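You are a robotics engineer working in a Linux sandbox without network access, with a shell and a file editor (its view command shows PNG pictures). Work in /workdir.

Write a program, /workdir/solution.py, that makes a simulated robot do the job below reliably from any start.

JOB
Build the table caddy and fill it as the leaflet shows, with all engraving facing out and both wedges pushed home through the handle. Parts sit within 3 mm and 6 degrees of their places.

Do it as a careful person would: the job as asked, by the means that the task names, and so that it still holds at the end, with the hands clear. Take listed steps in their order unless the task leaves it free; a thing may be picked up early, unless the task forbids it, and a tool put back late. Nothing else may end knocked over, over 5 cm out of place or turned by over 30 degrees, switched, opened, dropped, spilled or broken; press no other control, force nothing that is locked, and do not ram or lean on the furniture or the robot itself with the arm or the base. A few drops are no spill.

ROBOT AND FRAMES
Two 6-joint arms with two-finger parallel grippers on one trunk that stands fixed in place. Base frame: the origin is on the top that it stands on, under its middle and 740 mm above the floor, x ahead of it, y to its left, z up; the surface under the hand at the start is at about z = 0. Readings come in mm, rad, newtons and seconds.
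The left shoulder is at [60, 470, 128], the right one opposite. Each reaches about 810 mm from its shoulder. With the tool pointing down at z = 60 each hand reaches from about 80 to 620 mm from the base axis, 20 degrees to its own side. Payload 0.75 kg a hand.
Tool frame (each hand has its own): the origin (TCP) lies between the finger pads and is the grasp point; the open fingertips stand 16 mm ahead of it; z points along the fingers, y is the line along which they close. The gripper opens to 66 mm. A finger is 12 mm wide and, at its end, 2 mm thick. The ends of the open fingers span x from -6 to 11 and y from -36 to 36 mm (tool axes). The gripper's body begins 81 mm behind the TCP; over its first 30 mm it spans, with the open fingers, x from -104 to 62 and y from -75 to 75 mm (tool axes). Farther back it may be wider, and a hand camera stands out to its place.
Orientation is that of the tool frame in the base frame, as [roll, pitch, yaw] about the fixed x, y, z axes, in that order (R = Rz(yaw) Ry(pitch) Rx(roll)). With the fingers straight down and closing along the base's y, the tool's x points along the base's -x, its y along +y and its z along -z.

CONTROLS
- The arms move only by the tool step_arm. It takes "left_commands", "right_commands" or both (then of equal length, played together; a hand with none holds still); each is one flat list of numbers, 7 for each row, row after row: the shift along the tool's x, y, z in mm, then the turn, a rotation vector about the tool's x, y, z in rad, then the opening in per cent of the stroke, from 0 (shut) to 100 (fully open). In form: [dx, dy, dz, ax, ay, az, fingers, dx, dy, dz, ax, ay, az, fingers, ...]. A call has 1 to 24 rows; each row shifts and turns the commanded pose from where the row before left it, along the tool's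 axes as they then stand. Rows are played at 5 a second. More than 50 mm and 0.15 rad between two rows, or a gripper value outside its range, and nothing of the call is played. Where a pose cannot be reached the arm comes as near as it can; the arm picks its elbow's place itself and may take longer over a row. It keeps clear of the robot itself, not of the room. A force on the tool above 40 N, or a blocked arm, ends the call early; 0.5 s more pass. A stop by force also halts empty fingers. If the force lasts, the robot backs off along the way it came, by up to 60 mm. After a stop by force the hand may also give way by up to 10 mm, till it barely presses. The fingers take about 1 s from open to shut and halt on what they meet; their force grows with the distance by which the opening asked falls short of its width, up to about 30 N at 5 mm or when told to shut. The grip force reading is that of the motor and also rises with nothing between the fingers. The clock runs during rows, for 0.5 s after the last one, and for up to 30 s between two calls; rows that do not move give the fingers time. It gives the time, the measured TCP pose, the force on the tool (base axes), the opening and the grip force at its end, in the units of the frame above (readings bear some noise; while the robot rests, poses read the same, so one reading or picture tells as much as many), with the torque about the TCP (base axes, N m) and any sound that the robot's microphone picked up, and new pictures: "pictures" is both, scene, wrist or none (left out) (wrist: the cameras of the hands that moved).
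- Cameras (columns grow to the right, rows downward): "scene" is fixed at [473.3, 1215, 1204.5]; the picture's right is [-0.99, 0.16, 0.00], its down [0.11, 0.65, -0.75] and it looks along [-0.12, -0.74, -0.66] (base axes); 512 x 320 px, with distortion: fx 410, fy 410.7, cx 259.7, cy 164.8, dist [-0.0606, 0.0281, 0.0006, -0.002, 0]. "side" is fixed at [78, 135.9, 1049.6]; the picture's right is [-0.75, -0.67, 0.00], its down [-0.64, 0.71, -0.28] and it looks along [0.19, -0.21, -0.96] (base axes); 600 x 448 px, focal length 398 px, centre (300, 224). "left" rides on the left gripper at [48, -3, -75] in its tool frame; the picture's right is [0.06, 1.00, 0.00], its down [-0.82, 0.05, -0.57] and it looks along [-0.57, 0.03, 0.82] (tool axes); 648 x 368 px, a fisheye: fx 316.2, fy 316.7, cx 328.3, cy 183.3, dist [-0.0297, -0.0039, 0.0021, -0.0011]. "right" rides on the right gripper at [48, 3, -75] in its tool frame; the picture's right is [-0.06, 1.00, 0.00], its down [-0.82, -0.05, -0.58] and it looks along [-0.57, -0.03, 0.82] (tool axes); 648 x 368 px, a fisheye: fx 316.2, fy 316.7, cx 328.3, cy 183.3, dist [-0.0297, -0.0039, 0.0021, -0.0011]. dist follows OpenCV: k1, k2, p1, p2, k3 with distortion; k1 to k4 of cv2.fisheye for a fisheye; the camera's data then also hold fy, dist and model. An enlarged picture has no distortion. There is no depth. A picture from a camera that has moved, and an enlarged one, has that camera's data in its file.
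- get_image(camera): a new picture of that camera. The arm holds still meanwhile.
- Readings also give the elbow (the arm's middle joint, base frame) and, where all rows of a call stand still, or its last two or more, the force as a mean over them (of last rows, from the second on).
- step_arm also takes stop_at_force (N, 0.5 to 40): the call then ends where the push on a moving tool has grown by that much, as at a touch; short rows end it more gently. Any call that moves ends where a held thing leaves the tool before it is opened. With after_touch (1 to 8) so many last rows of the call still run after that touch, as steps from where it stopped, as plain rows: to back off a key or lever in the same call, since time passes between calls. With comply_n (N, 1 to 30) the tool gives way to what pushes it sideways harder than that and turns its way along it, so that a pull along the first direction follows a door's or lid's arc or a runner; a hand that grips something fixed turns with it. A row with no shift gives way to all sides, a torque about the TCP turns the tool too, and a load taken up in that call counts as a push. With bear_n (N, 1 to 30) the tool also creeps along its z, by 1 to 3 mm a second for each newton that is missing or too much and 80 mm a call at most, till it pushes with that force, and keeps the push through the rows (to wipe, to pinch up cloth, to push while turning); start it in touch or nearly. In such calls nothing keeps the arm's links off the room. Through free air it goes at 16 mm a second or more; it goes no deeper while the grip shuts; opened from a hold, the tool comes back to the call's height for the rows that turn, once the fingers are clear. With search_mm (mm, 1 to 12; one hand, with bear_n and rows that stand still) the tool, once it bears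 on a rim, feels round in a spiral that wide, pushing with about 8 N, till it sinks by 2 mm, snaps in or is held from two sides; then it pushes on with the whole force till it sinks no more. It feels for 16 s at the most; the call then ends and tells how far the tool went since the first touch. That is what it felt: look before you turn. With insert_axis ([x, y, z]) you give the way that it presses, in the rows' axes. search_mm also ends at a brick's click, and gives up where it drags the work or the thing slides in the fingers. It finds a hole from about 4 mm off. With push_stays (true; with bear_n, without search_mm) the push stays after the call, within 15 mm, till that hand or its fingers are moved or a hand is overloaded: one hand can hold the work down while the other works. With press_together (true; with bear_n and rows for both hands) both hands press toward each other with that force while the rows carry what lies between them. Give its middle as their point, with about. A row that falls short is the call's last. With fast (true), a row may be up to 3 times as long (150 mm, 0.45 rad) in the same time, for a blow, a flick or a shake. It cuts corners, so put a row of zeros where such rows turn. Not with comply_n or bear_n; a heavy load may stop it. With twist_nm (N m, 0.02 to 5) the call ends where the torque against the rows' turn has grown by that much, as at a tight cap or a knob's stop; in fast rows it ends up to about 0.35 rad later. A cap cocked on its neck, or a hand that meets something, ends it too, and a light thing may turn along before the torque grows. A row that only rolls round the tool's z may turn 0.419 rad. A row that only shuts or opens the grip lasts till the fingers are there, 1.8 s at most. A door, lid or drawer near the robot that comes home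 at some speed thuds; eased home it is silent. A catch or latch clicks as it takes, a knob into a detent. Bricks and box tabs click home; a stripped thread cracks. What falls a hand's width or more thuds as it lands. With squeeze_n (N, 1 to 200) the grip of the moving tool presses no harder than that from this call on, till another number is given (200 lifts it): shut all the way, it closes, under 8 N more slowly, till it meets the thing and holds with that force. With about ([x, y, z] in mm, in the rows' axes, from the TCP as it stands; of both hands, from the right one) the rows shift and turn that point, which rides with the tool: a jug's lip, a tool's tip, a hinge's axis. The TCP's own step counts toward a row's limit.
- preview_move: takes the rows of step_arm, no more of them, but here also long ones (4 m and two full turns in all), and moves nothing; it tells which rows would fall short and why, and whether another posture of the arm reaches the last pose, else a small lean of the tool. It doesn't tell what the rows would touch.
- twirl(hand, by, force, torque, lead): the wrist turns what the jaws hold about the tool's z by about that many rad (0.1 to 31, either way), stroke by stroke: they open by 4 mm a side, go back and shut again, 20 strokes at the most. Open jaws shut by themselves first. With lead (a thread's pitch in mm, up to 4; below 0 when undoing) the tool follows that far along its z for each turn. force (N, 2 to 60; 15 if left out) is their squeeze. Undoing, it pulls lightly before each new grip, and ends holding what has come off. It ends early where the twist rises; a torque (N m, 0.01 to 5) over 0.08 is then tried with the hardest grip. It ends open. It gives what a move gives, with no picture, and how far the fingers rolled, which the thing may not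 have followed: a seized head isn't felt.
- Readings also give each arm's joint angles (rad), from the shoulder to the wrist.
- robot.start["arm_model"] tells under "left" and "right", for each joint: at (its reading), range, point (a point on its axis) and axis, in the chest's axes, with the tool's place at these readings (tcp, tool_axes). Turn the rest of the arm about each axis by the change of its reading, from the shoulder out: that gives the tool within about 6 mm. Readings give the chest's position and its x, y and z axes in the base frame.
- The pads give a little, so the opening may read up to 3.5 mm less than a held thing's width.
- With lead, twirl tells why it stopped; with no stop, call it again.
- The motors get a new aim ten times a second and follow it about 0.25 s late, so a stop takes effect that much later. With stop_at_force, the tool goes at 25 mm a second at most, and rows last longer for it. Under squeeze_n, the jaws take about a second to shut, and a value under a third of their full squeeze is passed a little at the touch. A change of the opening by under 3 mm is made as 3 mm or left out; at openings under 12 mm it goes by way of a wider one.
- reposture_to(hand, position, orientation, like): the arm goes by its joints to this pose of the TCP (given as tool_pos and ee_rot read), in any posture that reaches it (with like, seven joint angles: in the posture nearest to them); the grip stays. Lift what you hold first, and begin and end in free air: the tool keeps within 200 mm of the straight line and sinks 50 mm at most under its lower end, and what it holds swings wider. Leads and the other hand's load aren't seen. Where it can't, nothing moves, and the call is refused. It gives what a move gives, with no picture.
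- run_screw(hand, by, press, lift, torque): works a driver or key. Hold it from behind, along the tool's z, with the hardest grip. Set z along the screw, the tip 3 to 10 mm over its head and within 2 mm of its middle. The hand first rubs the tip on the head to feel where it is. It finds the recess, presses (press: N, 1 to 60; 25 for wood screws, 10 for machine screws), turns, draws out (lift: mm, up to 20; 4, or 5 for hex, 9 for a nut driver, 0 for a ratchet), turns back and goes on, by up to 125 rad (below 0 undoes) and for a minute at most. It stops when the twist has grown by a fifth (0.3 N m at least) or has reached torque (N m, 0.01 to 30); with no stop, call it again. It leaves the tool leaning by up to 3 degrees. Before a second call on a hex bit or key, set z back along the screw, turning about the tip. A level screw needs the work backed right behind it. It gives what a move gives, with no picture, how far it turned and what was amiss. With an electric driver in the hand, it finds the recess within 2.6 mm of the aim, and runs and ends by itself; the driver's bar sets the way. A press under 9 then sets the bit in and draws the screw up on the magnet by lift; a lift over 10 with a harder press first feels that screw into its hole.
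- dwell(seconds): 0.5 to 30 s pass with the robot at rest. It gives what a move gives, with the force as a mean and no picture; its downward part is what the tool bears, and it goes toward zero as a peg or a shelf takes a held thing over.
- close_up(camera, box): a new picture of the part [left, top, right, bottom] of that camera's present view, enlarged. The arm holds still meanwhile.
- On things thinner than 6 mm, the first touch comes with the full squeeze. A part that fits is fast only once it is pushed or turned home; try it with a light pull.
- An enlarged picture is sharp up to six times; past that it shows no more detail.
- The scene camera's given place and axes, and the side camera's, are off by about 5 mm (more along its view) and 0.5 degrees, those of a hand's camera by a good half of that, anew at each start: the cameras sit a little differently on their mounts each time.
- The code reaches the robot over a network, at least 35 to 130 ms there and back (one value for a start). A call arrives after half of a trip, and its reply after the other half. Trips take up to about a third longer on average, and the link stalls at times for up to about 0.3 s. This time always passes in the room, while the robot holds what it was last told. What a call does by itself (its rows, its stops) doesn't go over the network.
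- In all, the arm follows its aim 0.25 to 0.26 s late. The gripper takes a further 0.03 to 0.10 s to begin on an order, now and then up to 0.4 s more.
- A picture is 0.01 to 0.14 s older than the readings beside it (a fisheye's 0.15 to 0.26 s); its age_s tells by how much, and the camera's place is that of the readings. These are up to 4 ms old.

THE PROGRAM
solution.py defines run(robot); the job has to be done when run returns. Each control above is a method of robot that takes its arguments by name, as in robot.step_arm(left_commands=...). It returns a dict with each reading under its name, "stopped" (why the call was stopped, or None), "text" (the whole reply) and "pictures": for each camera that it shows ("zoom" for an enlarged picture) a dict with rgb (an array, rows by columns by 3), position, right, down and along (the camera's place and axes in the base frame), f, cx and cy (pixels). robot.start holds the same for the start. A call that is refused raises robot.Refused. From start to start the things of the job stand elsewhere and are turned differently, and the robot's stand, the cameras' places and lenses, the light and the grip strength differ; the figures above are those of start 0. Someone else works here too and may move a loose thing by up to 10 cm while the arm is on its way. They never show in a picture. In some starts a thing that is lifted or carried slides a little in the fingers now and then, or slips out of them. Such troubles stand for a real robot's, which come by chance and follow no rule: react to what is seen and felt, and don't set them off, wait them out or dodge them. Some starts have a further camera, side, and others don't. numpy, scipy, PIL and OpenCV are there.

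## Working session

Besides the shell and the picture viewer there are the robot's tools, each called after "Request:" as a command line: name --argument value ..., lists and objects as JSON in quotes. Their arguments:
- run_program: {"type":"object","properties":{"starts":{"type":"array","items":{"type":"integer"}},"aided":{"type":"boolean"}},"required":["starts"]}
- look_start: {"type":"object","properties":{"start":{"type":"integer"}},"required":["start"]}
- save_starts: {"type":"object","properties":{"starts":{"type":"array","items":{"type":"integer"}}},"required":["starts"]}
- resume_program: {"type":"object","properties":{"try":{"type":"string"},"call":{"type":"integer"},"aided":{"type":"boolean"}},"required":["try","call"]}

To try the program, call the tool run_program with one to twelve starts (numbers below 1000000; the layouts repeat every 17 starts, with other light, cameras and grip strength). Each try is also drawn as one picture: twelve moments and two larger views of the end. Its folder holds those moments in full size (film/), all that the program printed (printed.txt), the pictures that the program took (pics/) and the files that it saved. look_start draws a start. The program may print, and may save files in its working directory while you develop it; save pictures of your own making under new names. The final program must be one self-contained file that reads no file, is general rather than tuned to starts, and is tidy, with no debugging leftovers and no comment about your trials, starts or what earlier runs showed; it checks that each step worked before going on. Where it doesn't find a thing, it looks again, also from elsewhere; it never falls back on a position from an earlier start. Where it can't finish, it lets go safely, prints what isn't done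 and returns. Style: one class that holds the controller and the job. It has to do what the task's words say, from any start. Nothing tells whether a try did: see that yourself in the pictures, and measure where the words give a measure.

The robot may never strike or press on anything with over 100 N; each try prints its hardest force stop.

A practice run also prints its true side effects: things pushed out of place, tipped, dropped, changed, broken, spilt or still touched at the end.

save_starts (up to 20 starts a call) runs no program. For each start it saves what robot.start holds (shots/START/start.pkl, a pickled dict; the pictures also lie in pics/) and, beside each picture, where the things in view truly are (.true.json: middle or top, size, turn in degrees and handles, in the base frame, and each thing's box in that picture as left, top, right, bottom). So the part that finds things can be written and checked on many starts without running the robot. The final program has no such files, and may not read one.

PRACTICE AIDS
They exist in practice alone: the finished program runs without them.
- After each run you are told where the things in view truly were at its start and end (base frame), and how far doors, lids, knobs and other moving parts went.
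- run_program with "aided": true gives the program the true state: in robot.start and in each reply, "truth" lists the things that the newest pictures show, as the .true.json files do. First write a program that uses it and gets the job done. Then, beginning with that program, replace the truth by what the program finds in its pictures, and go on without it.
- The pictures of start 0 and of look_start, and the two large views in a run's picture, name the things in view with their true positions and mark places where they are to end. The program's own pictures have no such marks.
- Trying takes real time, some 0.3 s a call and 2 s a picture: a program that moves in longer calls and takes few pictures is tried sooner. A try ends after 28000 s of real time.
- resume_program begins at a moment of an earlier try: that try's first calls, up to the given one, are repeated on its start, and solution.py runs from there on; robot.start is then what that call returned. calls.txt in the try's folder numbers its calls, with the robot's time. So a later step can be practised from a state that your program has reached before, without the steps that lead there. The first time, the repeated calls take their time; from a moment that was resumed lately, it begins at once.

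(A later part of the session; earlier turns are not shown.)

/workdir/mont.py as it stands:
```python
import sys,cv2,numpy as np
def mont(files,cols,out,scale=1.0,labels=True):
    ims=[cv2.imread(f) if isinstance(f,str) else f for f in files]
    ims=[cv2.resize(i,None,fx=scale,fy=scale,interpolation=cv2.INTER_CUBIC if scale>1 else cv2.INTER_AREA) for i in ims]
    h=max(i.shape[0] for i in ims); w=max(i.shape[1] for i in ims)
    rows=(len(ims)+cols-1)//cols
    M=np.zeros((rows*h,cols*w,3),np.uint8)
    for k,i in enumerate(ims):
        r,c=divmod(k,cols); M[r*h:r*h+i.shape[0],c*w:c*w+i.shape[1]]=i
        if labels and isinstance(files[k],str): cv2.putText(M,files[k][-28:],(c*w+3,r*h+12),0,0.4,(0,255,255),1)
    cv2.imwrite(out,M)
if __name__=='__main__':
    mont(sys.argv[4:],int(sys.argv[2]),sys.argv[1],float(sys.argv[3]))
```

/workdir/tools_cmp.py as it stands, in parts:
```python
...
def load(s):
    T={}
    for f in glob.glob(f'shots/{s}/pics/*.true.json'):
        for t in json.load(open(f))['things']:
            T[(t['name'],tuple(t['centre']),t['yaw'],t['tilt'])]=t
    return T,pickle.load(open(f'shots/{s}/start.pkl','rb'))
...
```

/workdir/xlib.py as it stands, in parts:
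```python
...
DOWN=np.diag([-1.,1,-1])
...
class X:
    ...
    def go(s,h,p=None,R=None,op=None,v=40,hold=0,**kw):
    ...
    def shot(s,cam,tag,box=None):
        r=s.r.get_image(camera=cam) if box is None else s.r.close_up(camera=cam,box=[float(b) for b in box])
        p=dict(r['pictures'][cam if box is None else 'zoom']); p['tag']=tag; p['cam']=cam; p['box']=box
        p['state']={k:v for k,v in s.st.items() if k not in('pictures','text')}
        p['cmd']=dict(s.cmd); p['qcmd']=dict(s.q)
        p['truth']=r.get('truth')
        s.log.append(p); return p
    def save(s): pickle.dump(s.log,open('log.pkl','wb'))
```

View /workdir/v/a.png

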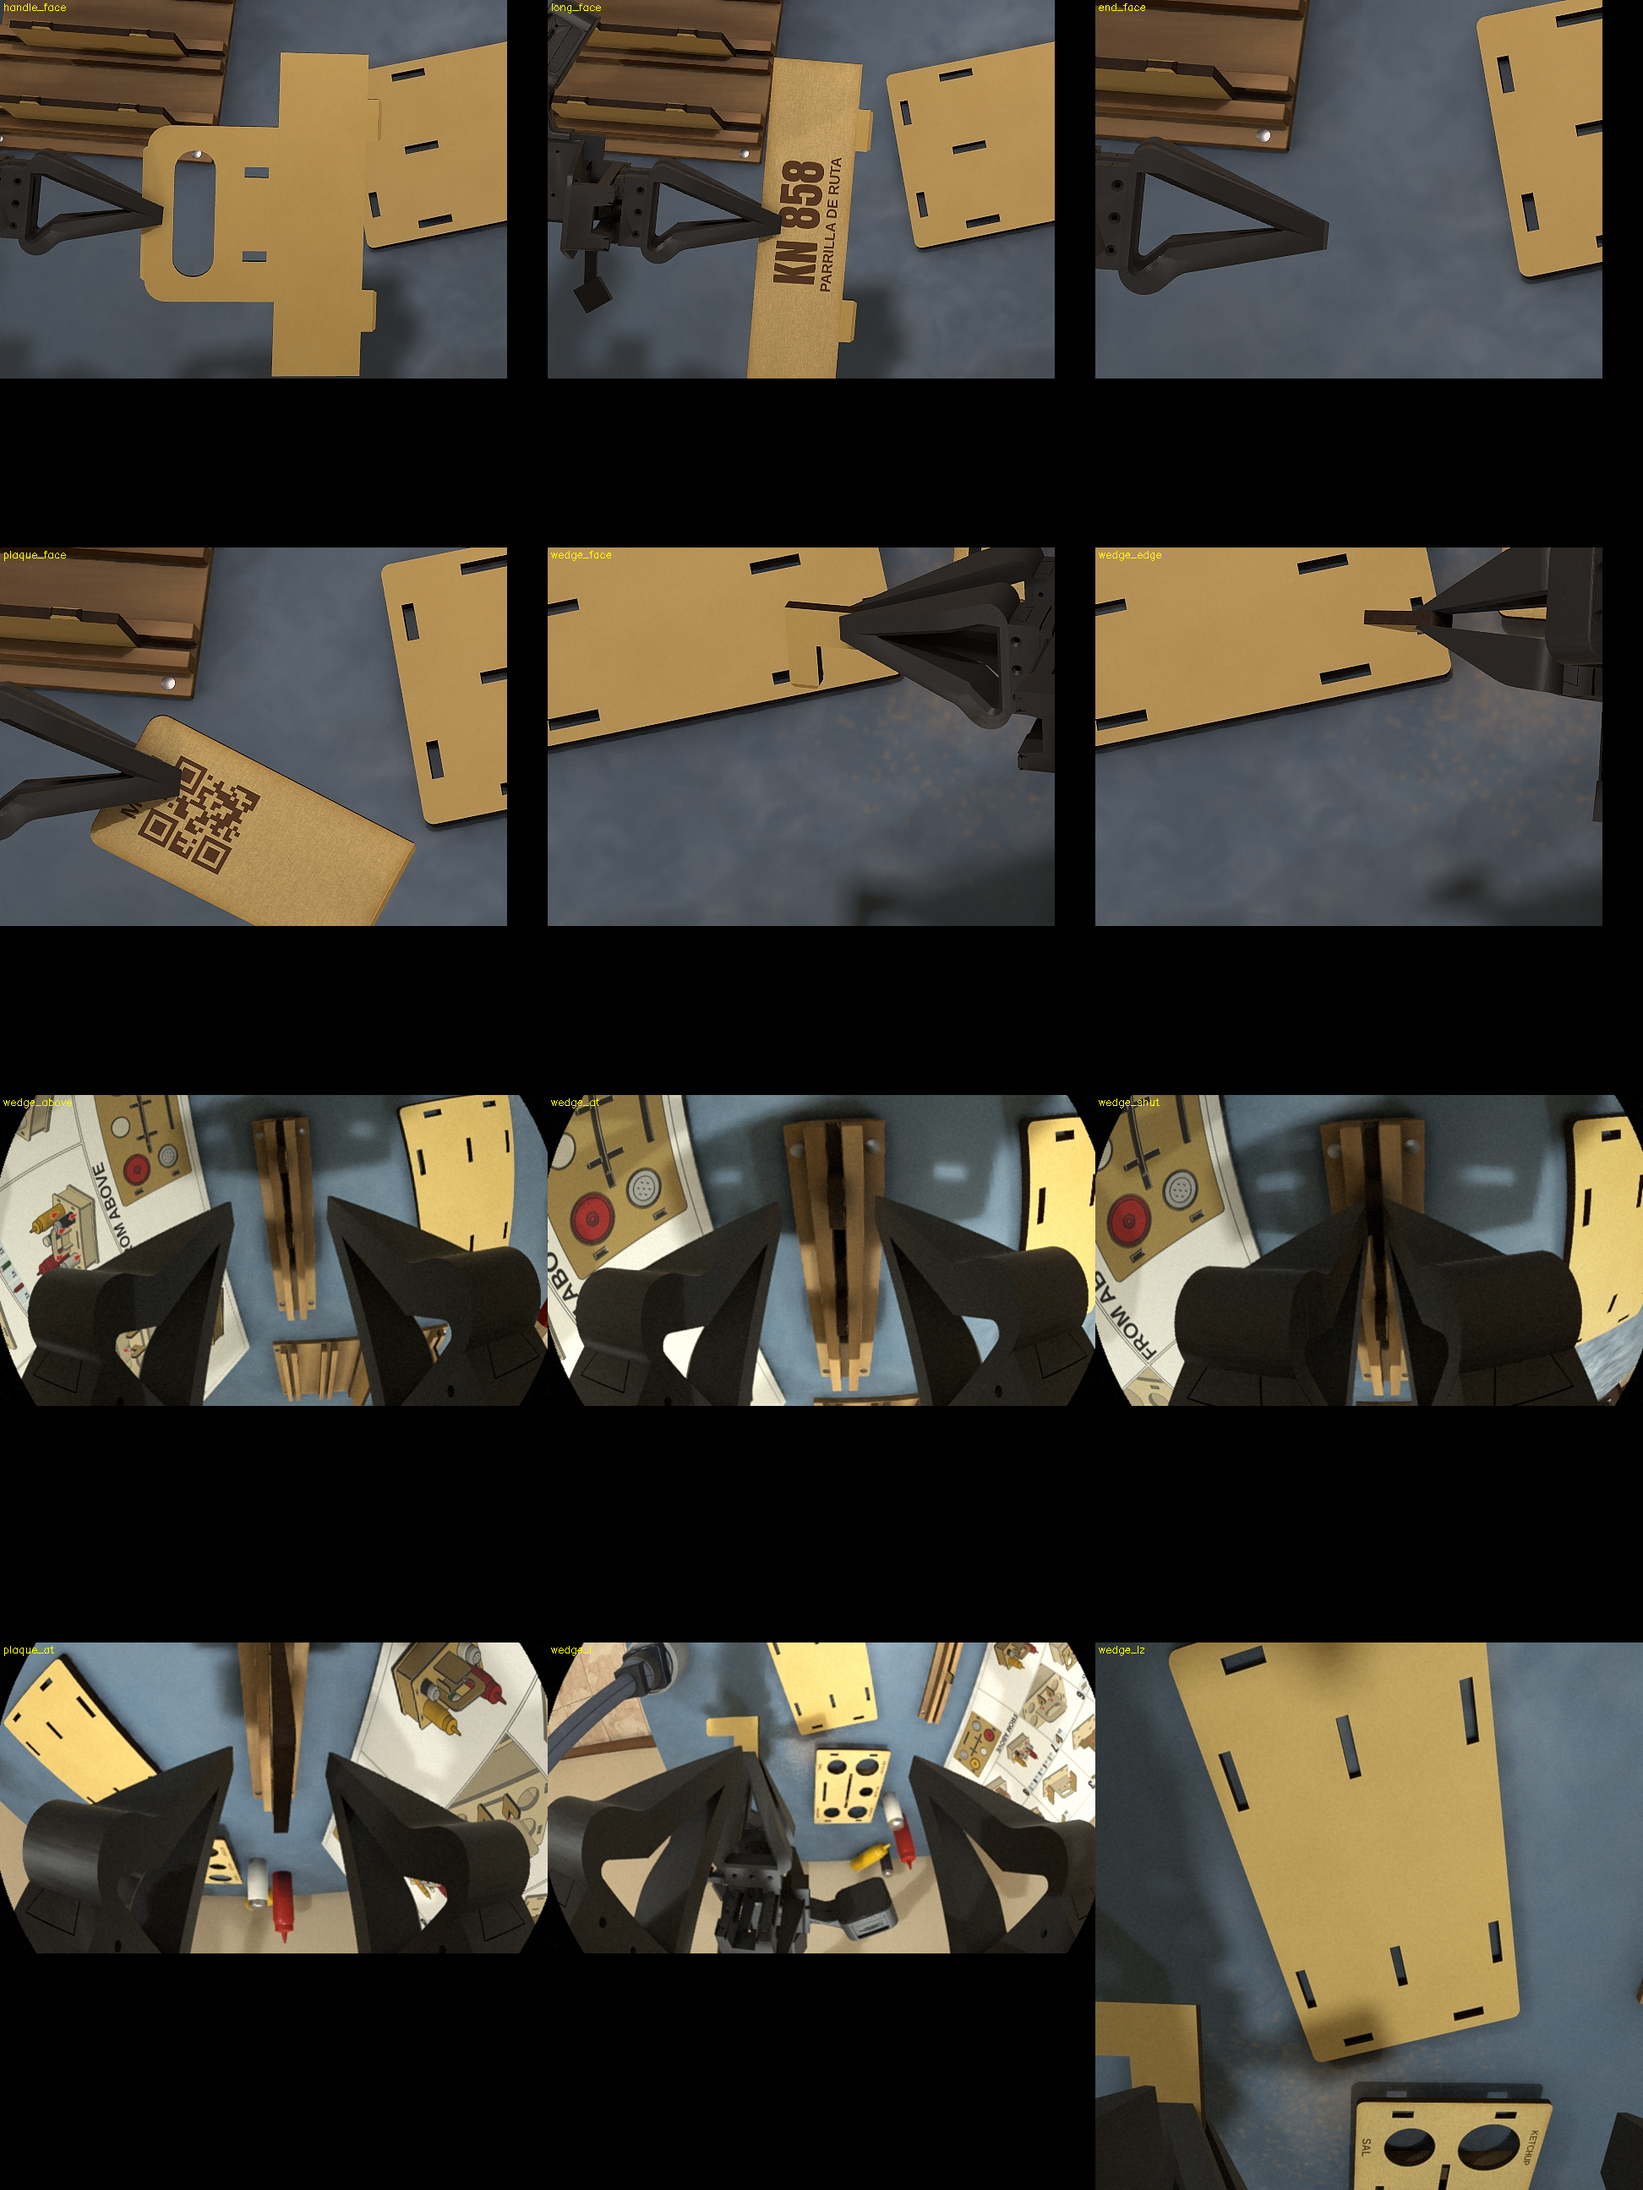

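```bash
cd /workdir
cat > solution.py <<'E'
import sys,os
sys.path.insert(0,'/workdir')
from xlib import *
def run(robot):
    x=X(robot); x.quiet=True
    print('wall',time.time()%10000)
    def tm(tag,f):
        t=time.time(); s=x.st['time']; r=f(); print(tag,round(time.time()-t,2),'sim',round(x.st['time']-s,1)); return r
    tm('go',lambda:x.go('right',[300,-400,330],DOWN))
    tm('go',lambda:x.go('left',[300,300,300],DOWN))
    tm('1row',lambda:x.go('left'))
    tm('1row',lambda:x.go('left'))
    tm('24row',lambda:x.go('left',hold=23))
    tm('img',lambda:x.shot('left','a'))
    tm('img',lambda:x.shot('left','a'))
    tm('imgscene',lambda:x.shot('scene','a'))
    for b in ([220,0,430,120],[124,0,524,200],[274,20,374,80],[0,0,648,368]):
        p=tm('zoom',lambda:x.shot('left','a',b)); print(p['rgb'].shape,p['f'],p['cx'],p['cy'],p['along'],p.get('fy'))
    p=tm('zoomscene',lambda:x.shot('scene','a',[150,100,350,250]));print(p['rgb'].shape)
    r=tm('both',lambda:x.go('left',pictures='wrist')); print(list(r['pictures']))
    print('wall',time.time()%10000)
    x.save()
E
```

```text
(no output)
```

Request:
run_program --starts '[0,1,2,3]' --aided true

```text
start 0: the program ran to its end; ended at 11 s after 14 calls; force stops 0; side effects: none; picture: runs/008_start0/film.png
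truly, at the start (base frame, mm): caddy base middle [244.0, -34.0, 5.0], turned 148.0 degrees; caddy end wall middle [240.0, 245.0, 40.0], turned -90.0 degrees; engraved caddy wall middle [350.0, 245.0, 37.0], turned -90.0 degrees; caddy end wall middle [295.0, 245.0, 40.0], turned -90.0 degrees; engraved caddy wall middle [405.0, 245.0, 37.0], turned -90.0 degrees; caddy handle middle [460.0, 245.0, 75.0], turned -90.0 degrees; ketchup bottle middle [156.0, -211.0, 73.0], turned -103.0 degrees; mustard bottle middle [430.0, -214.0, 73.0], turned -83.0 degrees; salt shaker middle [242.0, -450.0, 44.0], turned 36.0 degrees; pepper shaker middle [558.0, -278.0, 44.0], turned 161.0 degrees; toothpick dispenser middle [518.0, -362.0, 44.0], turned -139.0 degrees; caddy deck middle [315.0, -290.0, 23.0], turned -90.0 degrees; caddy wedge middle [445.0, -102.0, 24.0], turned -90.0 degrees; menu plaque middle [445.0, 50.0, 64.0], turned -90.0 degrees; caddy leaflet middle [600.0, 28.0, 133.0], turned -91.0 degrees
truly, at the end (base frame, mm): caddy base middle [244.0, -34.0, 5.0], turned 148.0 degrees; caddy end wall middle [240.0, 245.0, 40.0], turned -90.0 degrees; engraved caddy wall middle [350.0, 245.0, 37.0], turned -90.0 degrees; caddy end wall middle [295.0, 245.0, 40.0], turned -90.0 degrees; engraved caddy wall middle [405.0, 245.0, 37.0], turned -90.0 degrees; caddy handle middle [460.0, 245.0, 75.0], turned -90.0 degrees; ketchup bottle middle [156.0, -211.0, 73.0], turned -103.0 degrees; mustard bottle middle [430.0, -214.0, 73.0], turned -83.0 degrees; salt shaker middle [242.0, -450.0, 44.0], turned 36.0 degrees; pepper shaker middle [558.0, -278.0, 44.0], turned 161.0 degrees; toothpick dispenser middle [518.0, -362.0, 44.0], turned -139.0 degrees; caddy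 deck middle [315.0, -290.0, 23.0], turned -90.0 degrees; caddy wedge middle [445.0, -37.0, 24.0], turned -90.0 degrees; caddy wedge middle [445.0, -102.0, 24.0], turned -90.0 degrees; menu plaque middle [445.0, 50.0, 64.0], turned -90.0 degrees
wall 2647.0090684890747
go 0.91 sim 1.4
go 1.11 sim 1.8
1row 0.46 sim 0.8
1row 0.46 sim 0.7
24row 2.83 sim 5.4
img 1.16 sim 0.0
img 0.74 sim 0.0
imgscene 0.34 sim 0.0
zoom 0.88 sim 0.0
(648, 648, 3) 810.3 335.0 689.3 [ 0.58  0.03 -0.82] None
zoom 0.76 sim 0.0
(648, 648, 3) 363.6 334.2 462.2 [ 0.58  0.03 -0.82] None
zoom 0.67 sim 0.0
(648, 648, 3) 1826.7 352.4 1163.6 [ 0.58  0.03 -0.82] None
zoom 0.81 sim 0.0
(648, 648, 3) 151.1 323.8 323.8 [ 0.58  0.03 -0.82] None
zoomscene 0.36 sim 0.0
(320, 512, 3)
both 1.23 sim 1.2
['left']
wall 2659.7387611865997

start 1: the program ran to its end; ended at 13 s after 14 calls; force stops 0; side effects: none; picture: runs/008_start1/film.png
truly, at the start (base frame, mm): caddy base middle [211.0, 57.0, 5.0], turned -91.0 degrees; caddy end wall middle [190.0, 295.0, 40.0], turned -90.0 degrees; engraved caddy wall middle [300.0, 295.0, 37.0], turned -90.0 degrees; caddy end wall middle [245.0, 295.0, 40.0], turned -90.0 degrees; engraved caddy wall middle [355.0, 295.0, 37.0], turned -90.0 degrees; caddy handle middle [410.0, 295.0, 75.0], turned -90.0 degrees; ketchup bottle middle [502.0, -330.0, 73.0], turned -72.0 degrees; mustard bottle middle [496.0, -191.0, 73.0], turned 78.0 degrees; salt shaker middle [458.0, -467.0, 44.0], turned -108.0 degrees; pepper shaker middle [393.0, -265.0, 44.0], turned -115.0 degrees; toothpick dispenser middle [105.0, -142.0, 44.0], turned -102.0 degrees; caddy deck middle [265.0, -240.0, 23.0], turned -90.0 degrees; caddy wedge middle [395.0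, 13.0, 24.0], turned -90.0 degrees; caddy wedge middle [395.0, -52.0, 24.0], turned -90.0 degrees; menu plaque middle [395.0, 100.0, 64.0], turned -90.0 degrees; caddy leaflet middle [549.0, 89.0, 133.0], turned -90.0 degrees
truly, at the end (base frame, mm): caddy base middle [211.0, 57.0, 5.0], turned -91.0 degrees; caddy end wall middle [190.0, 295.0, 40.0], turned -90.0 degrees; engraved caddy wall middle [300.0, 295.0, 37.0], turned -90.0 degrees; caddy end wall middle [245.0, 295.0, 40.0], turned -90.0 degrees; engraved caddy wall middle [355.0, 295.0, 37.0], turned -90.0 degrees; caddy handle middle [410.0, 295.0, 75.0], turned -90.0 degrees; ketchup bottle middle [502.0, -330.0, 73.0], turned -72.0 degrees; mustard bottle middle [496.0, -191.0, 73.0], turned 78.0 degrees; salt shaker middle [458.0, -467.0, 44.0], turned -108.0 degrees; pepper shaker middle [393.0, -265.0, 44.0], turned -115.0 degrees; toothpick dispenser middle [105.0, -142.0, 44.0], turned -102.0 degrees; caddy deck middle [265.0, -240.0, 23.0], turned -90.0 degrees; caddy wedge middle [395.0, 13.0, 24.0], turned -90.0 degrees; caddy wedge middle [395.0, -52.0, 24.0], turned -90.0 degrees; menu plaque middle [395.0, 100.0, 64.0], turned -90.0 degrees; caddy leaflet middle [549.0, 89.0, 133.0], turned -90.0 degrees
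wall 2646.9317967891693
go 1.42 sim 2.2
go 1.17 sim 1.8
1row 0.51 sim 0.8
1row 0.5 sim 0.8
24row 3.35 sim 5.4
img 0.99 sim 0.0
img 0.78 sim 0.0
imgscene 0.43 sim 0.0
zoom 0.8 sim 0.0
(648, 648, 3) 810.3 335.0 689.3 [ 0.58  0.03 -0.82] None
zoom 0.69 sim 0.0
(648, 648, 3) 363.6 334.2 462.2 [ 0.58  0.03 -0.82] None
zoom 0.7 sim 0.0
(648, 648, 3) 1826.7 352.4 1163.6 [ 0.58  0.03 -0.82] None
zoom 0.69 sim 0.0
(648, 648, 3) 151.1 323.8 323.8 [ 0.58  0.03 -0.82] None
zoomscene 0.48 sim 0.0
(320, 512, 3)
both 1.07 sim 1.8
['left']
wall 2660.5067100524902

start 2: the program ran to its end; ended at 13 s after 14 calls; force stops 0; side effects: none; picture: runs/008_start2/film.png
truly, at the start (base frame, mm): caddy base middle [246.0, -108.0, 5.0], turned 177.0 degrees; caddy end wall middle [240.0, 245.0, 40.0], turned -90.0 degrees; engraved caddy wall middle [350.0, 245.0, 37.0], turned -90.0 degrees; caddy end wall middle [295.0, 245.0, 40.0], turned -90.0 degrees; engraved caddy wall middle [405.0, 245.0, 37.0], turned -90.0 degrees; caddy handle middle [460.0, 245.0, 75.0], turned -90.0 degrees; ketchup bottle middle [427.0, -200.0, 73.0], turned 3.0 degrees; mustard bottle middle [447.0, -294.0, 73.0], turned -135.0 degrees; salt shaker middle [198.0, -488.0, 44.0], turned 79.0 degrees; pepper shaker middle [519.0, -356.0, 44.0], turned -3.0 degrees; toothpick dispenser middle [553.0, -485.0, 44.0], turned -138.0 degrees; caddy deck middle [261.0, -254.0, 22.0], turned -103.0 degrees; caddy wedge middle [445.0, -37.0, 24.0], turned -90.0 degrees; caddy wedge middle [445.0, -102.0, 24.0], turned -90.0 degrees; menu plaque middle [445.0, 50.0, 64.0], turned -90.0 degrees; caddy leaflet middle [609.0, 30.0, 133.0], turned -89.0 degrees
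truly, at the end (base frame, mm): caddy base middle [246.0, -108.0, 5.0], turned 177.0 degrees; caddy end wall middle [240.0, 245.0, 40.0], turned -90.0 degrees; engraved caddy wall middle [350.0, 245.0, 37.0], turned -90.0 degrees; caddy end wall middle [295.0, 245.0, 40.0], turned -90.0 degrees; engraved caddy wall middle [405.0, 245.0, 37.0], turned -90.0 degrees; caddy handle middle [460.0, 245.0, 75.0], turned -90.0 degrees; ketchup bottle middle [427.0, -200.0, 73.0], turned 3.0 degrees; mustard bottle middle [447.0, -294.0, 73.0], turned -135.0 degrees; salt shaker middle [198.0, -488.0, 44.0], turned 79.0 degrees; pepper shaker middle [519.0, -356.0, 44.0], turned -3.0 degrees; toothpick dispenser middle [553.0, -485.0, 44.0], turned -138.0 degrees; caddy deck middle [261.0, -254.0, 22.0], turned -103.0 degrees; caddy wedge middle [445.0, -37.0, 24.0], turned -90.0 degrees; caddy wedge middle [445.0, -102.0, 24.0], turned -90.0 degrees; menu plaque middle [445.0, 50.0, 64.0], turned -90.0 degrees
wall 2646.9735703468323
go 1.21 sim 1.6
go 1.68 sim 2.3
1row 0.58 sim 0.9
1row 0.55 sim 0.8
24row 3.1 sim 5.5
img 1.05 sim 0.0
img 0.81 sim 0.0
imgscene 0.44 sim 0.0
zoom 0.84 sim 0.0
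(648, 648, 3) 810.3 335.0 689.3 [ 0.57  0.03 -0.82] None
zoom 0.84 sim 0.0
(648, 648, 3) 363.6 334.2 462.2 [ 0.57  0.03 -0.82] None
zoom 0.7 sim 0.0
(648, 648, 3) 1826.7 352.4 1163.6 [ 0.57  0.03 -0.82] None
zoom 0.92 sim 0.0
(648, 648, 3) 151.1 323.8 323.8 [ 0.57  0.03 -0.82] None
zoomscene 0.37 sim 0.0
(320, 512, 3)
both 1.11 sim 2.0
['left']
wall 2661.1585965156555

start 3: the program ran to its end; ended at 11 s after 14 calls; force stops 0; side effects: none; picture: runs/008_start3/film.png
truly, at the start (base frame, mm): caddy base middle [194.0, -79.0, 5.0], turned -29.0 degrees; caddy end wall middle [190.0, 195.0, 40.0], turned -90.0 degrees; engraved caddy wall middle [300.0, 195.0, 37.0], turned -90.0 degrees; caddy end wall middle [245.0, 195.0, 40.0], turned -90.0 degrees; engraved caddy wall middle [355.0, 195.0, 37.0], turned -90.0 degrees; caddy handle middle [410.0, 195.0, 75.0], turned -90.0 degrees; ketchup bottle middle [201.0, -594.0, 73.0], turned -132.0 degrees; mustard bottle middle [383.0, -552.0, 73.0], turned 131.0 degrees; salt shaker middle [566.0, -514.0, 44.0], turned 27.0 degrees; pepper shaker middle [414.0, -239.0, 44.0], turned 66.0 degrees; toothpick dispenser middle [531.0, -310.0, 44.0], turned -9.0 degrees; caddy deck middle [265.0, -340.0, 23.0], turned -90.0 degrees; caddy wedge middle [395.0, -87.0, 24.0], turned -90.0 degrees; caddy wedge middle [395.0, -152.0, 24.0], turned -90.0 degrees; menu plaque middle [395.0, 0.0, 64.0], turned -90.0 degrees; folded orange t-shirt middle [279.0, 833.0, 52.0], turned -90.0 degrees
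truly, at the end (base frame, mm): caddy base middle [194.0, -79.0, 5.0], turned -29.0 degrees; caddy end wall middle [190.0, 195.0, 40.0], turned -90.0 degrees; engraved caddy wall middle [300.0, 195.0, 37.0], turned -90.0 degrees; caddy end wall middle [245.0, 195.0, 40.0], turned -90.0 degrees; engraved caddy wall middle [355.0, 195.0, 37.0], turned -90.0 degrees; caddy handle middle [410.0, 195.0, 75.0], turned -90.0 degrees; ketchup bottle middle [201.0, -594.0, 73.0], turned -132.0 degrees; mustard bottle middle [383.0, -552.0, 73.0], turned 131.0 degrees; salt shaker middle [566.0, -514.0, 44.0], turned 27.0 degrees; pepper shaker middle [414.0, -239.0, 44.0], turned 66.0 degrees; toothpick dispenser middle [531.0, -310.0, 44.0], turned -9.0 degrees; caddy deck middle [265.0, -340.0, 23.0], turned -90.0 degrees; caddy wedge middle [395.0, -87.0, 24.0], turned -90.0 degrees; caddy wedge middle [395.0, -152.0, 24.0], turned -90.0 degrees; menu plaque middle [395.0, 0.0, 64.0], turned -90.0 degrees
wall 2646.9639513492584
go 0.7 sim 1.0
go 1.09 sim 1.8
1row 0.45 sim 0.7
1row 0.44 sim 0.8
24row 2.67 sim 5.4
img 0.92 sim 0.0
img 0.72 sim 0.0
imgscene 0.35 sim 0.0
zoom 0.66 sim 0.0
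(648, 648, 3) 810.3 335.0 689.3 [ 0.58  0.04 -0.82] None
zoom 0.84 sim 0.0
(648, 648, 3) 363.6 334.2 462.2 [ 0.58  0.04 -0.82] None
zoom 0.6 sim 0.0
(648, 648, 3) 1826.7 352.4 1163.6 [ 0.58  0.04 -0.82] None
zoom 0.71 sim 0.0
(648, 648, 3) 151.1 323.8 323.8 [ 0.58  0.04 -0.82] None
zoomscene 0.34 sim 0.0
(320, 512, 3)
both 1.11 sim 1.2
['left']
wall 2658.5540206432343
```

```bash
cd /workdir; for r in $(ls -d runs/* | tail -4); do grep wall $r/printed.txt; done; cat $r/printed.txt
```

```text
wall 2647.0090684890747
wall 2659.7387611865997
wall 2646.9317967891693
wall 2660.5067100524902
wall 2646.9735703468323
wall 2661.1585965156555
wall 2646.9639513492584
wall 2658.5540206432343
wall 2646.9639513492584
go 0.7 sim 1.0
go 1.09 sim 1.8
1row 0.45 sim 0.7
1row 0.44 sim 0.8
24row 2.67 sim 5.4
img 0.92 sim 0.0
img 0.72 sim 0.0
imgscene 0.35 sim 0.0
zoom 0.66 sim 0.0
(648, 648, 3) 810.3 335.0 689.3 [ 0.58  0.04 -0.82] None
zoom 0.84 sim 0.0
(648, 648, 3) 363.6 334.2 462.2 [ 0.58  0.04 -0.82] None
zoom 0.6 sim 0.0
(648, 648, 3) 1826.7 352.4 1163.6 [ 0.58  0.04 -0.82] None
zoom 0.71 sim 0.0
(648, 648, 3) 151.1 323.8 323.8 [ 0.58  0.04 -0.82] None
zoomscene 0.34 sim 0.0
(320, 512, 3)
both 1.11 sim 1.2
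['left']
wall 2658.5540206432343
```

```bash
cd /workdir
cat > meas2.py <<'E'
import pickle,numpy as np,cv2
L={p['tag']:p for p in pickle.load(open('runs/007_start13/log.pkl','rb'))}
L6={p['tag']:p for p in pickle.load(open('runs/006_start13/log.pkl','rb'))}
def crop(p,box,s):
    x0,y0,x1,y1=box
    im=cv2.resize(p['rgb'][y0:y1,x0:x1,::-1],None,fx=s,fy=s,interpolation=cv2.INTER_CUBIC)
    for x in range((x0+19)//20*20,x1,20): cv2.line(im,(int((x-x0+.5)*s),0),(int((x-x0+.5)*s),8),(0,255,0)); cv2.putText(im,str(x),(int((x-x0)*s)-10,20),0,.35,(0,255,0))
    for y in range((y0+19)//20*20,y1,20): cv2.line(im,(0,int((y-y0+.5)*s)),(8,int((y-y0+.5)*s)),(0,255,0)); cv2.putText(im,str(y),(10,int((y-y0)*s)+4),0,.35,(0,255,0))
    return im
from mont import mont
mont([crop(L6['handle_edge'],(400,250,510,360),5),crop(L6['handle_edge'],(50,220,160,330),5),crop(L6['end_edge'],(200,230,310,340),5),crop(L['wedge_face'],(260,55,370,165),5),crop(L['plaque_face'],(400,330,510,440),5),crop(L['handle_face'],(155,135,265,245),5)],3,'v/a.png')
def contours(p,thr=50,n=1):
    f=p['rgb'].astype('f4'); y=cv2.resize(f[...,0]-f[...,2],None,fx=4,fy=4,interpolation=cv2.INTER_CUBIC)
    cs,_=cv2.findContours((y>thr).astype('u1'),cv2.RETR_LIST,cv2.CHAIN_APPROX_NONE); return [(c[:,0]+.5)/4-.5 for c in cs]
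# handle: homography from four shoulder corners
p=L['handle_face']
f=p['rgb'].astype('f4'); g=(f[...,0]-f[...,2]).astype('f4')
C=cv2.cornerSubPix(g,np.array([[332,63],[436,66],[425,444],[322,445]],'f4')[:,None],(5,5),(-1,-1),(3,50,.001))[:,0]; print(C)
H=cv2.getPerspectiveTransform(C,np.array([[92.6,52],[92.6,0],[-92.6,0],[-92.6,52]],'f4'))
s=6; M=np.array([[s,0,100*s],[0,-s,135*s],[0,0,1]])@H
im=cv2.warpPerspective(p['rgb'][...,::-1],M,(200*s,150*s),flags=cv2.INTER_CUBIC).copy()
cv2.imwrite('v/b.png',im)
y=cv2.warpPerspective(g,M,(200*s,150*s),flags=cv2.INTER_CUBIC)
def cross(v,o,sg):
    t=v-55; i=np.where(t[:-1]*t[1:]<0)[0]; return np.round(sg*(i+t[i]/(t[i]-t[i+1]))/s+o,2)
for u in (-55,-40,-30,-24,-15,15,24,40): print('u',u,cross(y[:,int((u+100)*s)],135,-1))
for w in (-2,-5,30,65,80,100,115,122,125): print('w',w,cross(y[int((135-w)*s)],-100,1))
E
python3 meas2.py
```

```text
Traceback (most recent call last):
  File "/workdir/meas2.py", line 18, in <module>
    C=cv2.cornerSubPix(g,np.array([[332,63],[436,66],[425,444],[322,445]],'f4')[:,None],(5,5),(-1,-1),(3,50,.001))[:,0]; print(C)
      ~~~~~~~~~~~~~~~~^^^^^^^^^^^^^^^^^^^^^^^^^^^^^^^^^^^^^^^^^^^^^^^^^^^^^^^^^^^^^^^^^^^^^^^^^^^^^^^^^^^^^^^^^^^^
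cv2.error: OpenCV(4.12.0) :-1: error: (-5:Bad argument) in function 'cornerSubPix'
> Overload resolution failed:
>  - Layout of the output array corners is incompatible with cv::Mat
>  - Expected Ptr<cv::UMat> for argument 'corners'
```

View /workdir/v/a.png

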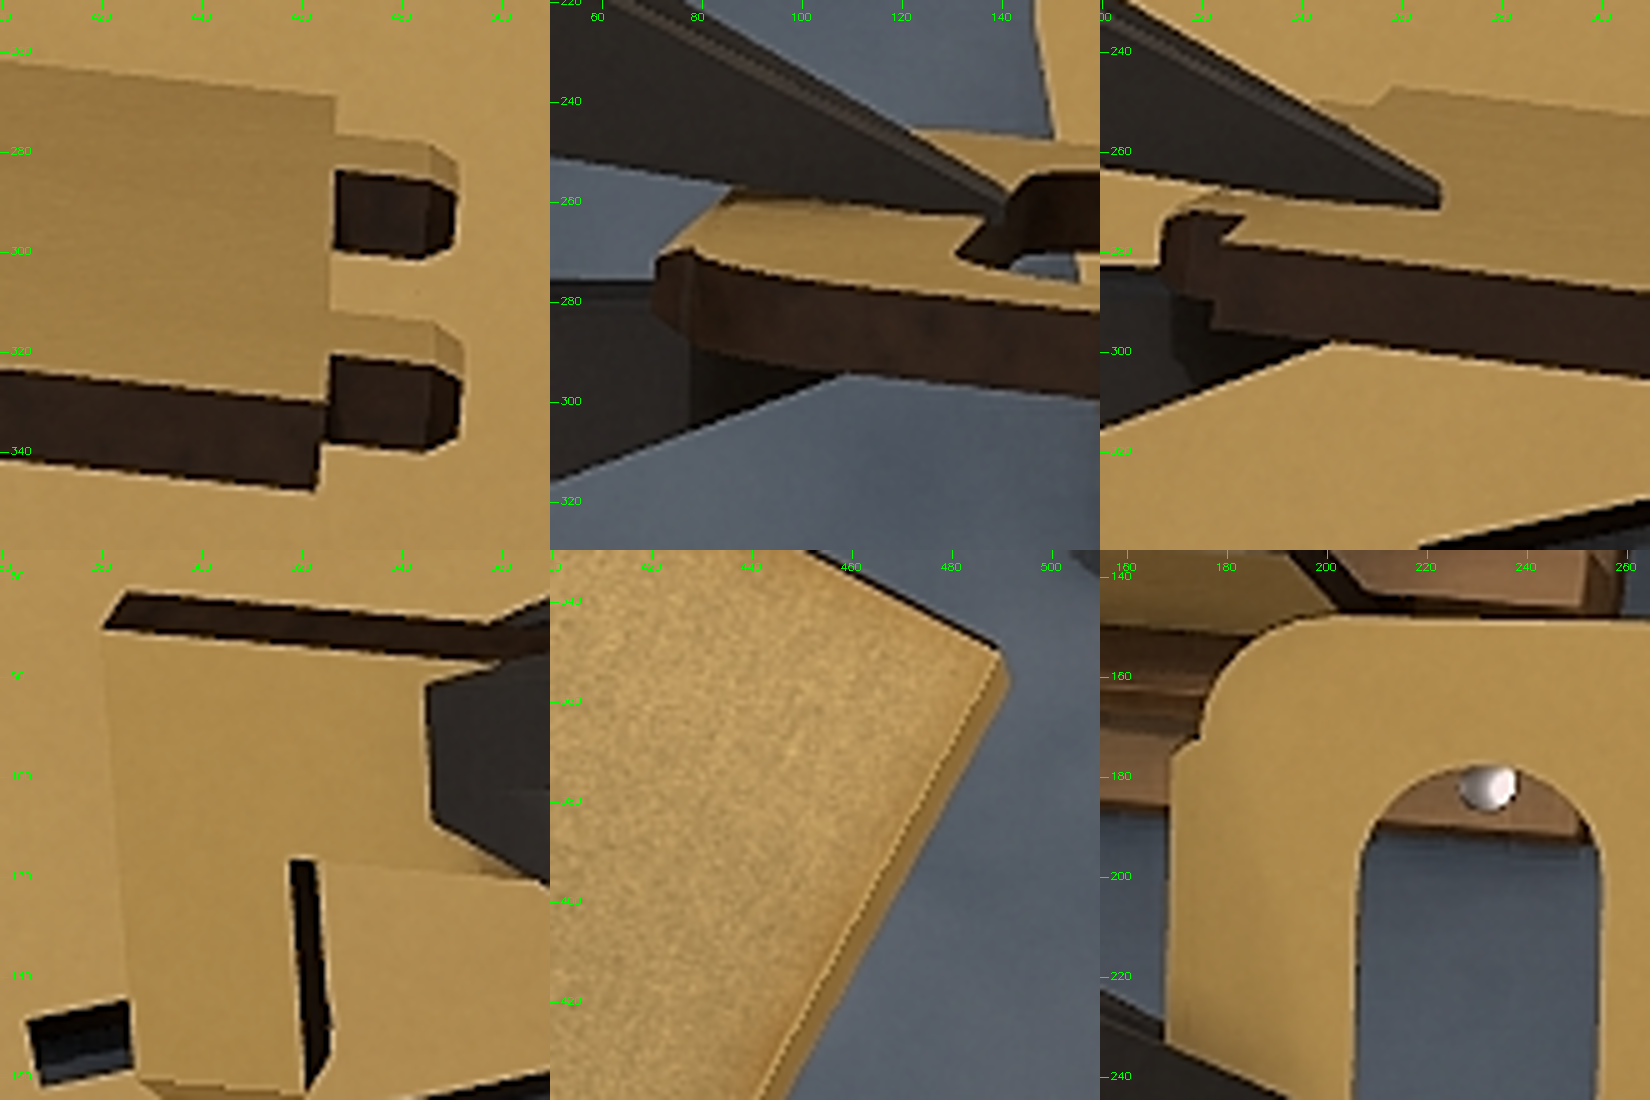

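```bash
cd /workdir; cat > meas2.py <<'E'
import pickle,numpy as np,cv2
from kin import *
L={p['tag']:p for p in pickle.load(open('runs/007_start13/log.pkl','rb'))}
L6={p['tag']:p for p in pickle.load(open('runs/006_start13/log.pkl','rb'))}
from mont import mont
def rect(p,h,s=6,W=210,H=170,ang=0):
    st=p['state']; R=Rot.from_euler('xyz',st[h+'_ee_rot']).as_matrix(); t=np.array(st[h+'_tool_pos'])
    sg=np.sign(R[:,1]@(p['position']-t))
    a,b=np.meshgrid((np.arange(W*s))/s-W/2,np.arange(H*s)/s-25)
    c,sn=np.cos(np.radians(ang)),np.sin(np.radians(ang)); a,b=c*a-sn*b,sn*a+c*b
    P=t+a[...,None]*R[:,0]+b[...,None]*R[:,2]+sg*3*R[:,1]-p['position']
    x=P@p['right']/(P@p['along'])*p['f']+p['cx']; y=P@p['down']/(P@p['along'])*p['f']+p['cy']
    return cv2.remap(p['rgb'],x.astype('f4'),y.astype('f4'),cv2.INTER_CUBIC)
def cross(v,o,s=6,thr=55):
    t=v-thr; i=np.where(t[:-1]*t[1:]<0)[0]; return np.round((i+t[i]/(t[i]-t[i+1]))/s+o,1)
def scan(im,us,ws,W=210):
    y=im[...,0].astype('f4')-im[...,2]
    for u in us: print(' u',u,cross(y[:,int((u+W/2)*6)],-25))
    for w in ws: print(' w',w,cross(y[int((w+25)*6)],-W/2))
import sys
for tag,D,h,ang,us,ws in (('handle_face',L,'left',0,(-70,-55,-40,-24,-15,15,24,40,70),(8,12,35,55,65,85,115,126,130)),('long_face',L,'left',0,(-70,-55,-30,30,55,70),(10,40,53,56)),('plaque_face',L,'left',0,(),())):
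    im=rect(D[tag],h,ang=ang); print(tag); scan(im,us,ws); cv2.imwrite(f'v/{tag}.png',im[...,::-1])
im=rect(L6['end_face'],'left'); cv2.imwrite('v/end_face.png',im[...,::-1])
im=rect(L['wedge_face'],'right',s=18,W=70,H=56); cv2.imwrite('v/wedge_face.png',im[...,::-1])
mont(['v/handle_face.png','v/end_face.png','v/wedge_face.png','v/plaque_face.png'],2,'v/a.png',0.666667)
E
python3 meas2.py
```

```text
handle_face
 u -70 [80.5]
 u -55 [81.5]
 u -40 [-6.4  3.6 82.4]
 u -24 [11.5]
 u -15 [46.4 48.4]
 u 15 [23.2 28.5 51.6]
 u 24 [ 17.6  29.1  52.2 135.1 137.5]
 u 40 [ 13.   30.2  52.9 136. ]
 u 70 [88.8]
 w 8 [-38.9 -14.9]
 w 12 [-38.9 -26.6   7.9]
 w 35 [-83.  -77.8 -47.9 -41.9 -36.5 -15.1  48.   64. ]
 w 55 [-35.7  62.8]
 w 65 [-36.2  62.1]
 w 85 [-80.   60.9]
 w 115 [-81.7 100.8]
 w 126 [-82.4]
 w 130 [-74.6  99.8]
long_face
 u -70 [  9.5  59.5  74.9 104. ]
 u -55 [ 8.8  9.7 59.5 82.7 87.2]
 u -30 [  5.3  10.3  67.9  83.6 115.  121.2]
 u 30 [11.1 21.1 43.2 47.4 48.2 48.7 59.7]
 u 55 [11.1 59.8]
 u 70 [11.1 68.1]
 w 10 [-74.8 -63.6 -63.1 -57.2 -52.6 -51.9]
 w 40 [-75.  -16.4   9.3  28.4  32.6  38.2  40.9  44.4  46.9  50.6 103.9]
 w 53 [-75.2 103.1]
 w 56 [-75.2 103. ]
plaque_face
```

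View /workdir/v/a.png

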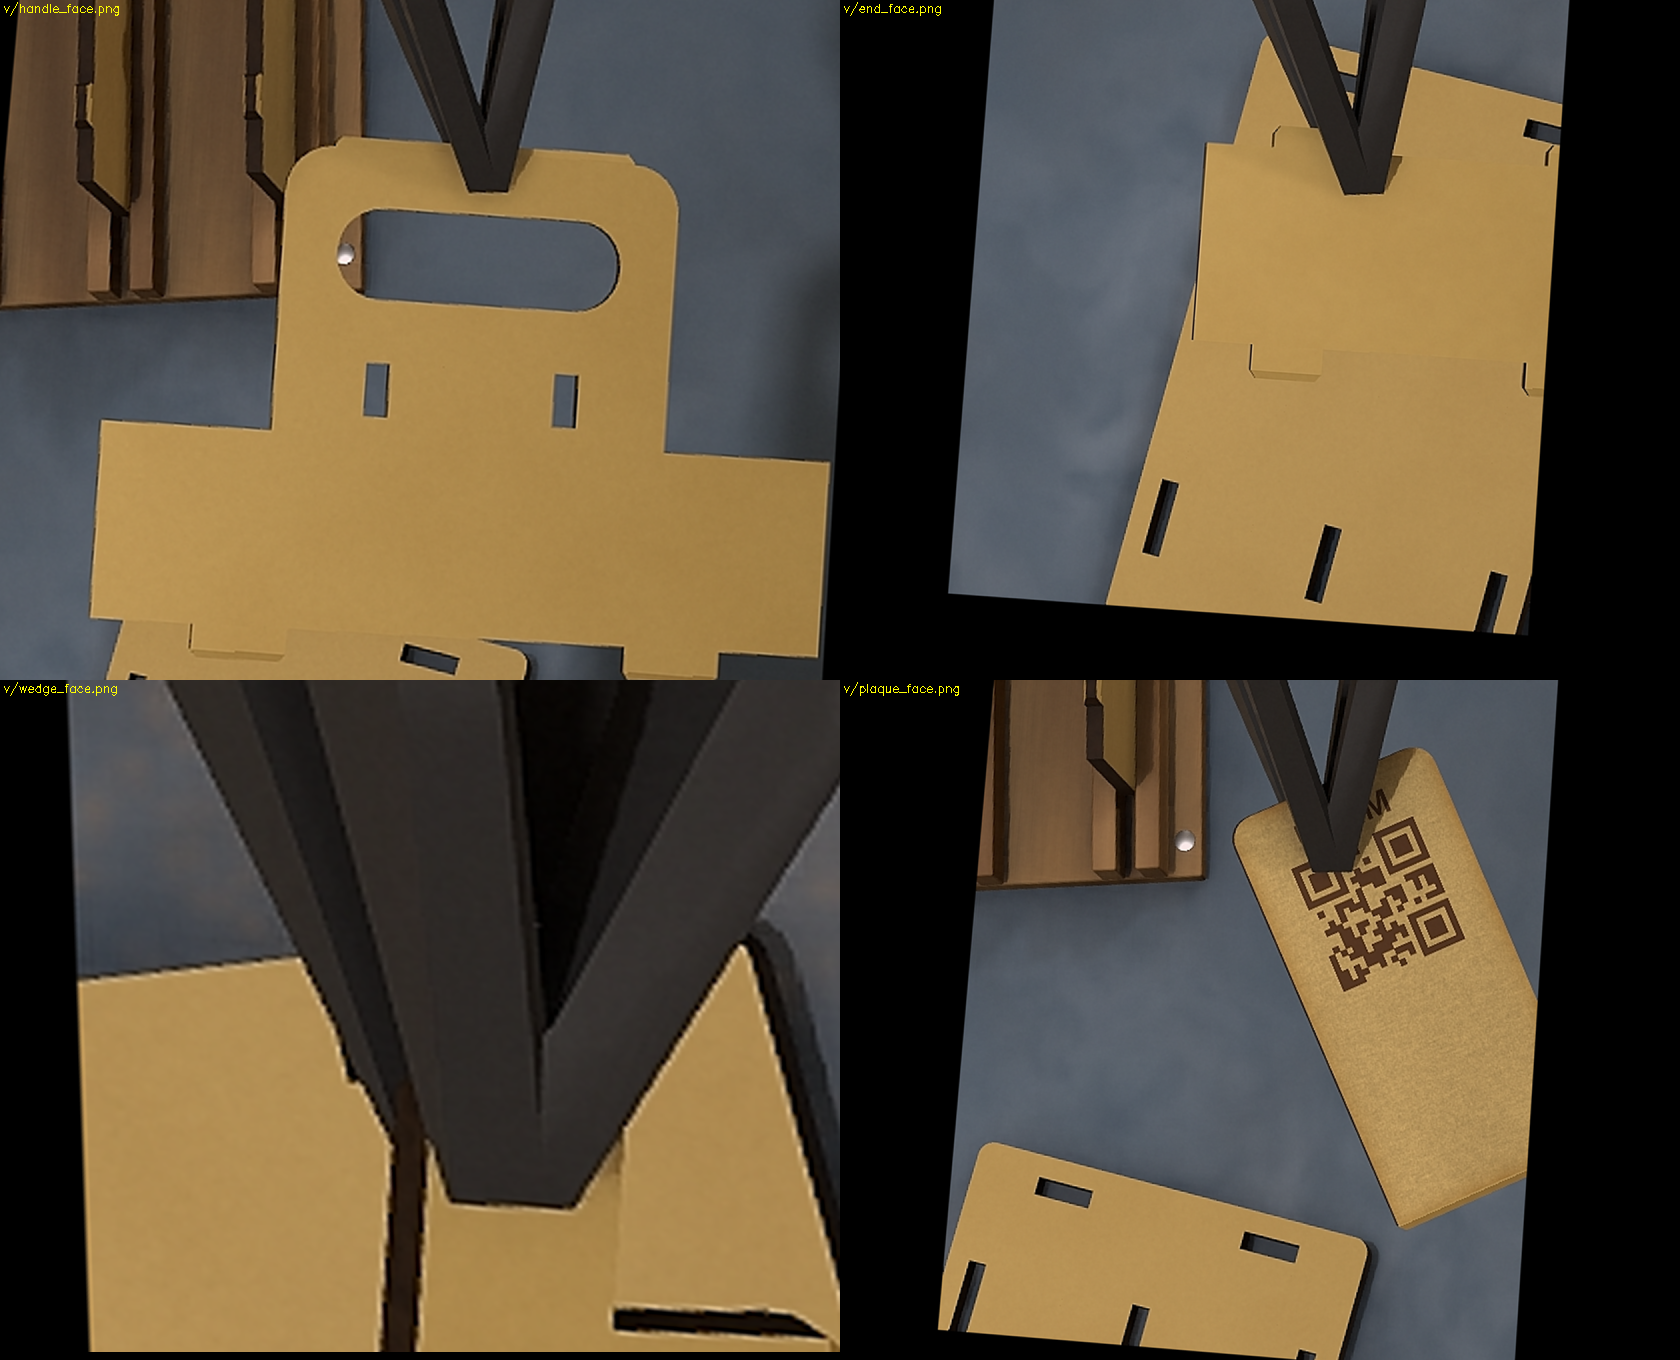

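```bash
cd /workdir
cat > meas3.py <<'E'
import pickle,numpy as np,cv2,glob
from kin import *
from mont import mont
L6={p['tag']:p for p in pickle.load(open('runs/006_start13/log.pkl','rb'))}
def rect(p,ax,off,s=4):
    st=p['state'];h='left'; R=Rot.from_euler('xyz',st[h+'_ee_rot']).as_matrix(); t=np.array(st[h+'_tool_pos'])
    a,b=np.meshgrid(np.arange(220*s)/s-120,np.arange(220*s)/s-195)
    ang=np.radians(off[2]);c,sn=np.cos(ang),np.sin(ang); A,B=c*a-sn*b+off[0],sn*a+c*b+off[1]
    P=t+A[...,None]*R[:,ax]+B[...,None]*R[:,2]-p['position']
    x=P@p['right']/(P@p['along'])*p['f']+p['cx']; y=P@p['down']/(P@p['along'])*p['f']+p['cy']
    im=cv2.remap(p['rgb'][...,::-1],x.astype('f4'),y.astype('f4'),cv2.INTER_CUBIC); im=cv2.convertScaleAbs(im,alpha=1.6)
    for g in range(-120,100,20): cv2.line(im,((g+120)*s,0),((g+120)*s,880),(0,200,0) if g else (0,0,255)); cv2.putText(im,str(g),((g+120)*s+2,12),0,.4,(0,255,255))
    for g in range(-180,25,20): cv2.line(im,(0,(g+195)*s),(880,(g+195)*s),(0,200,0) if g else (0,0,255)); cv2.putText(im,str(g),(2,(g+195)*s-2),0,.4,(0,255,255))
    return im
mont([rect(L6['grip_side'],0,(14,7,3)),rect(L6['grip_open'],1,(-14,7,-3))],2,'v/a.png')
ims=[]
for s in (0,1,2,3,4,5):
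    for h in('left','right'):
        ims.append(cv2.imread(f'shots/{s}/pics/000_{h}.png')[90:190,170:490])
mont(ims,4,'v/b.png',1.4)
a=cv2.imread('v/a.png');b=cv2.imread('v/b.png')[:,:a.shape[1]]; cv2.imwrite('v/a.png',np.vstack([a,b]))
E
python3 meas3.py; df -h /workdir | tail -1
```

```text
/dev/vda        252G  1.8G   80G   3% /
```

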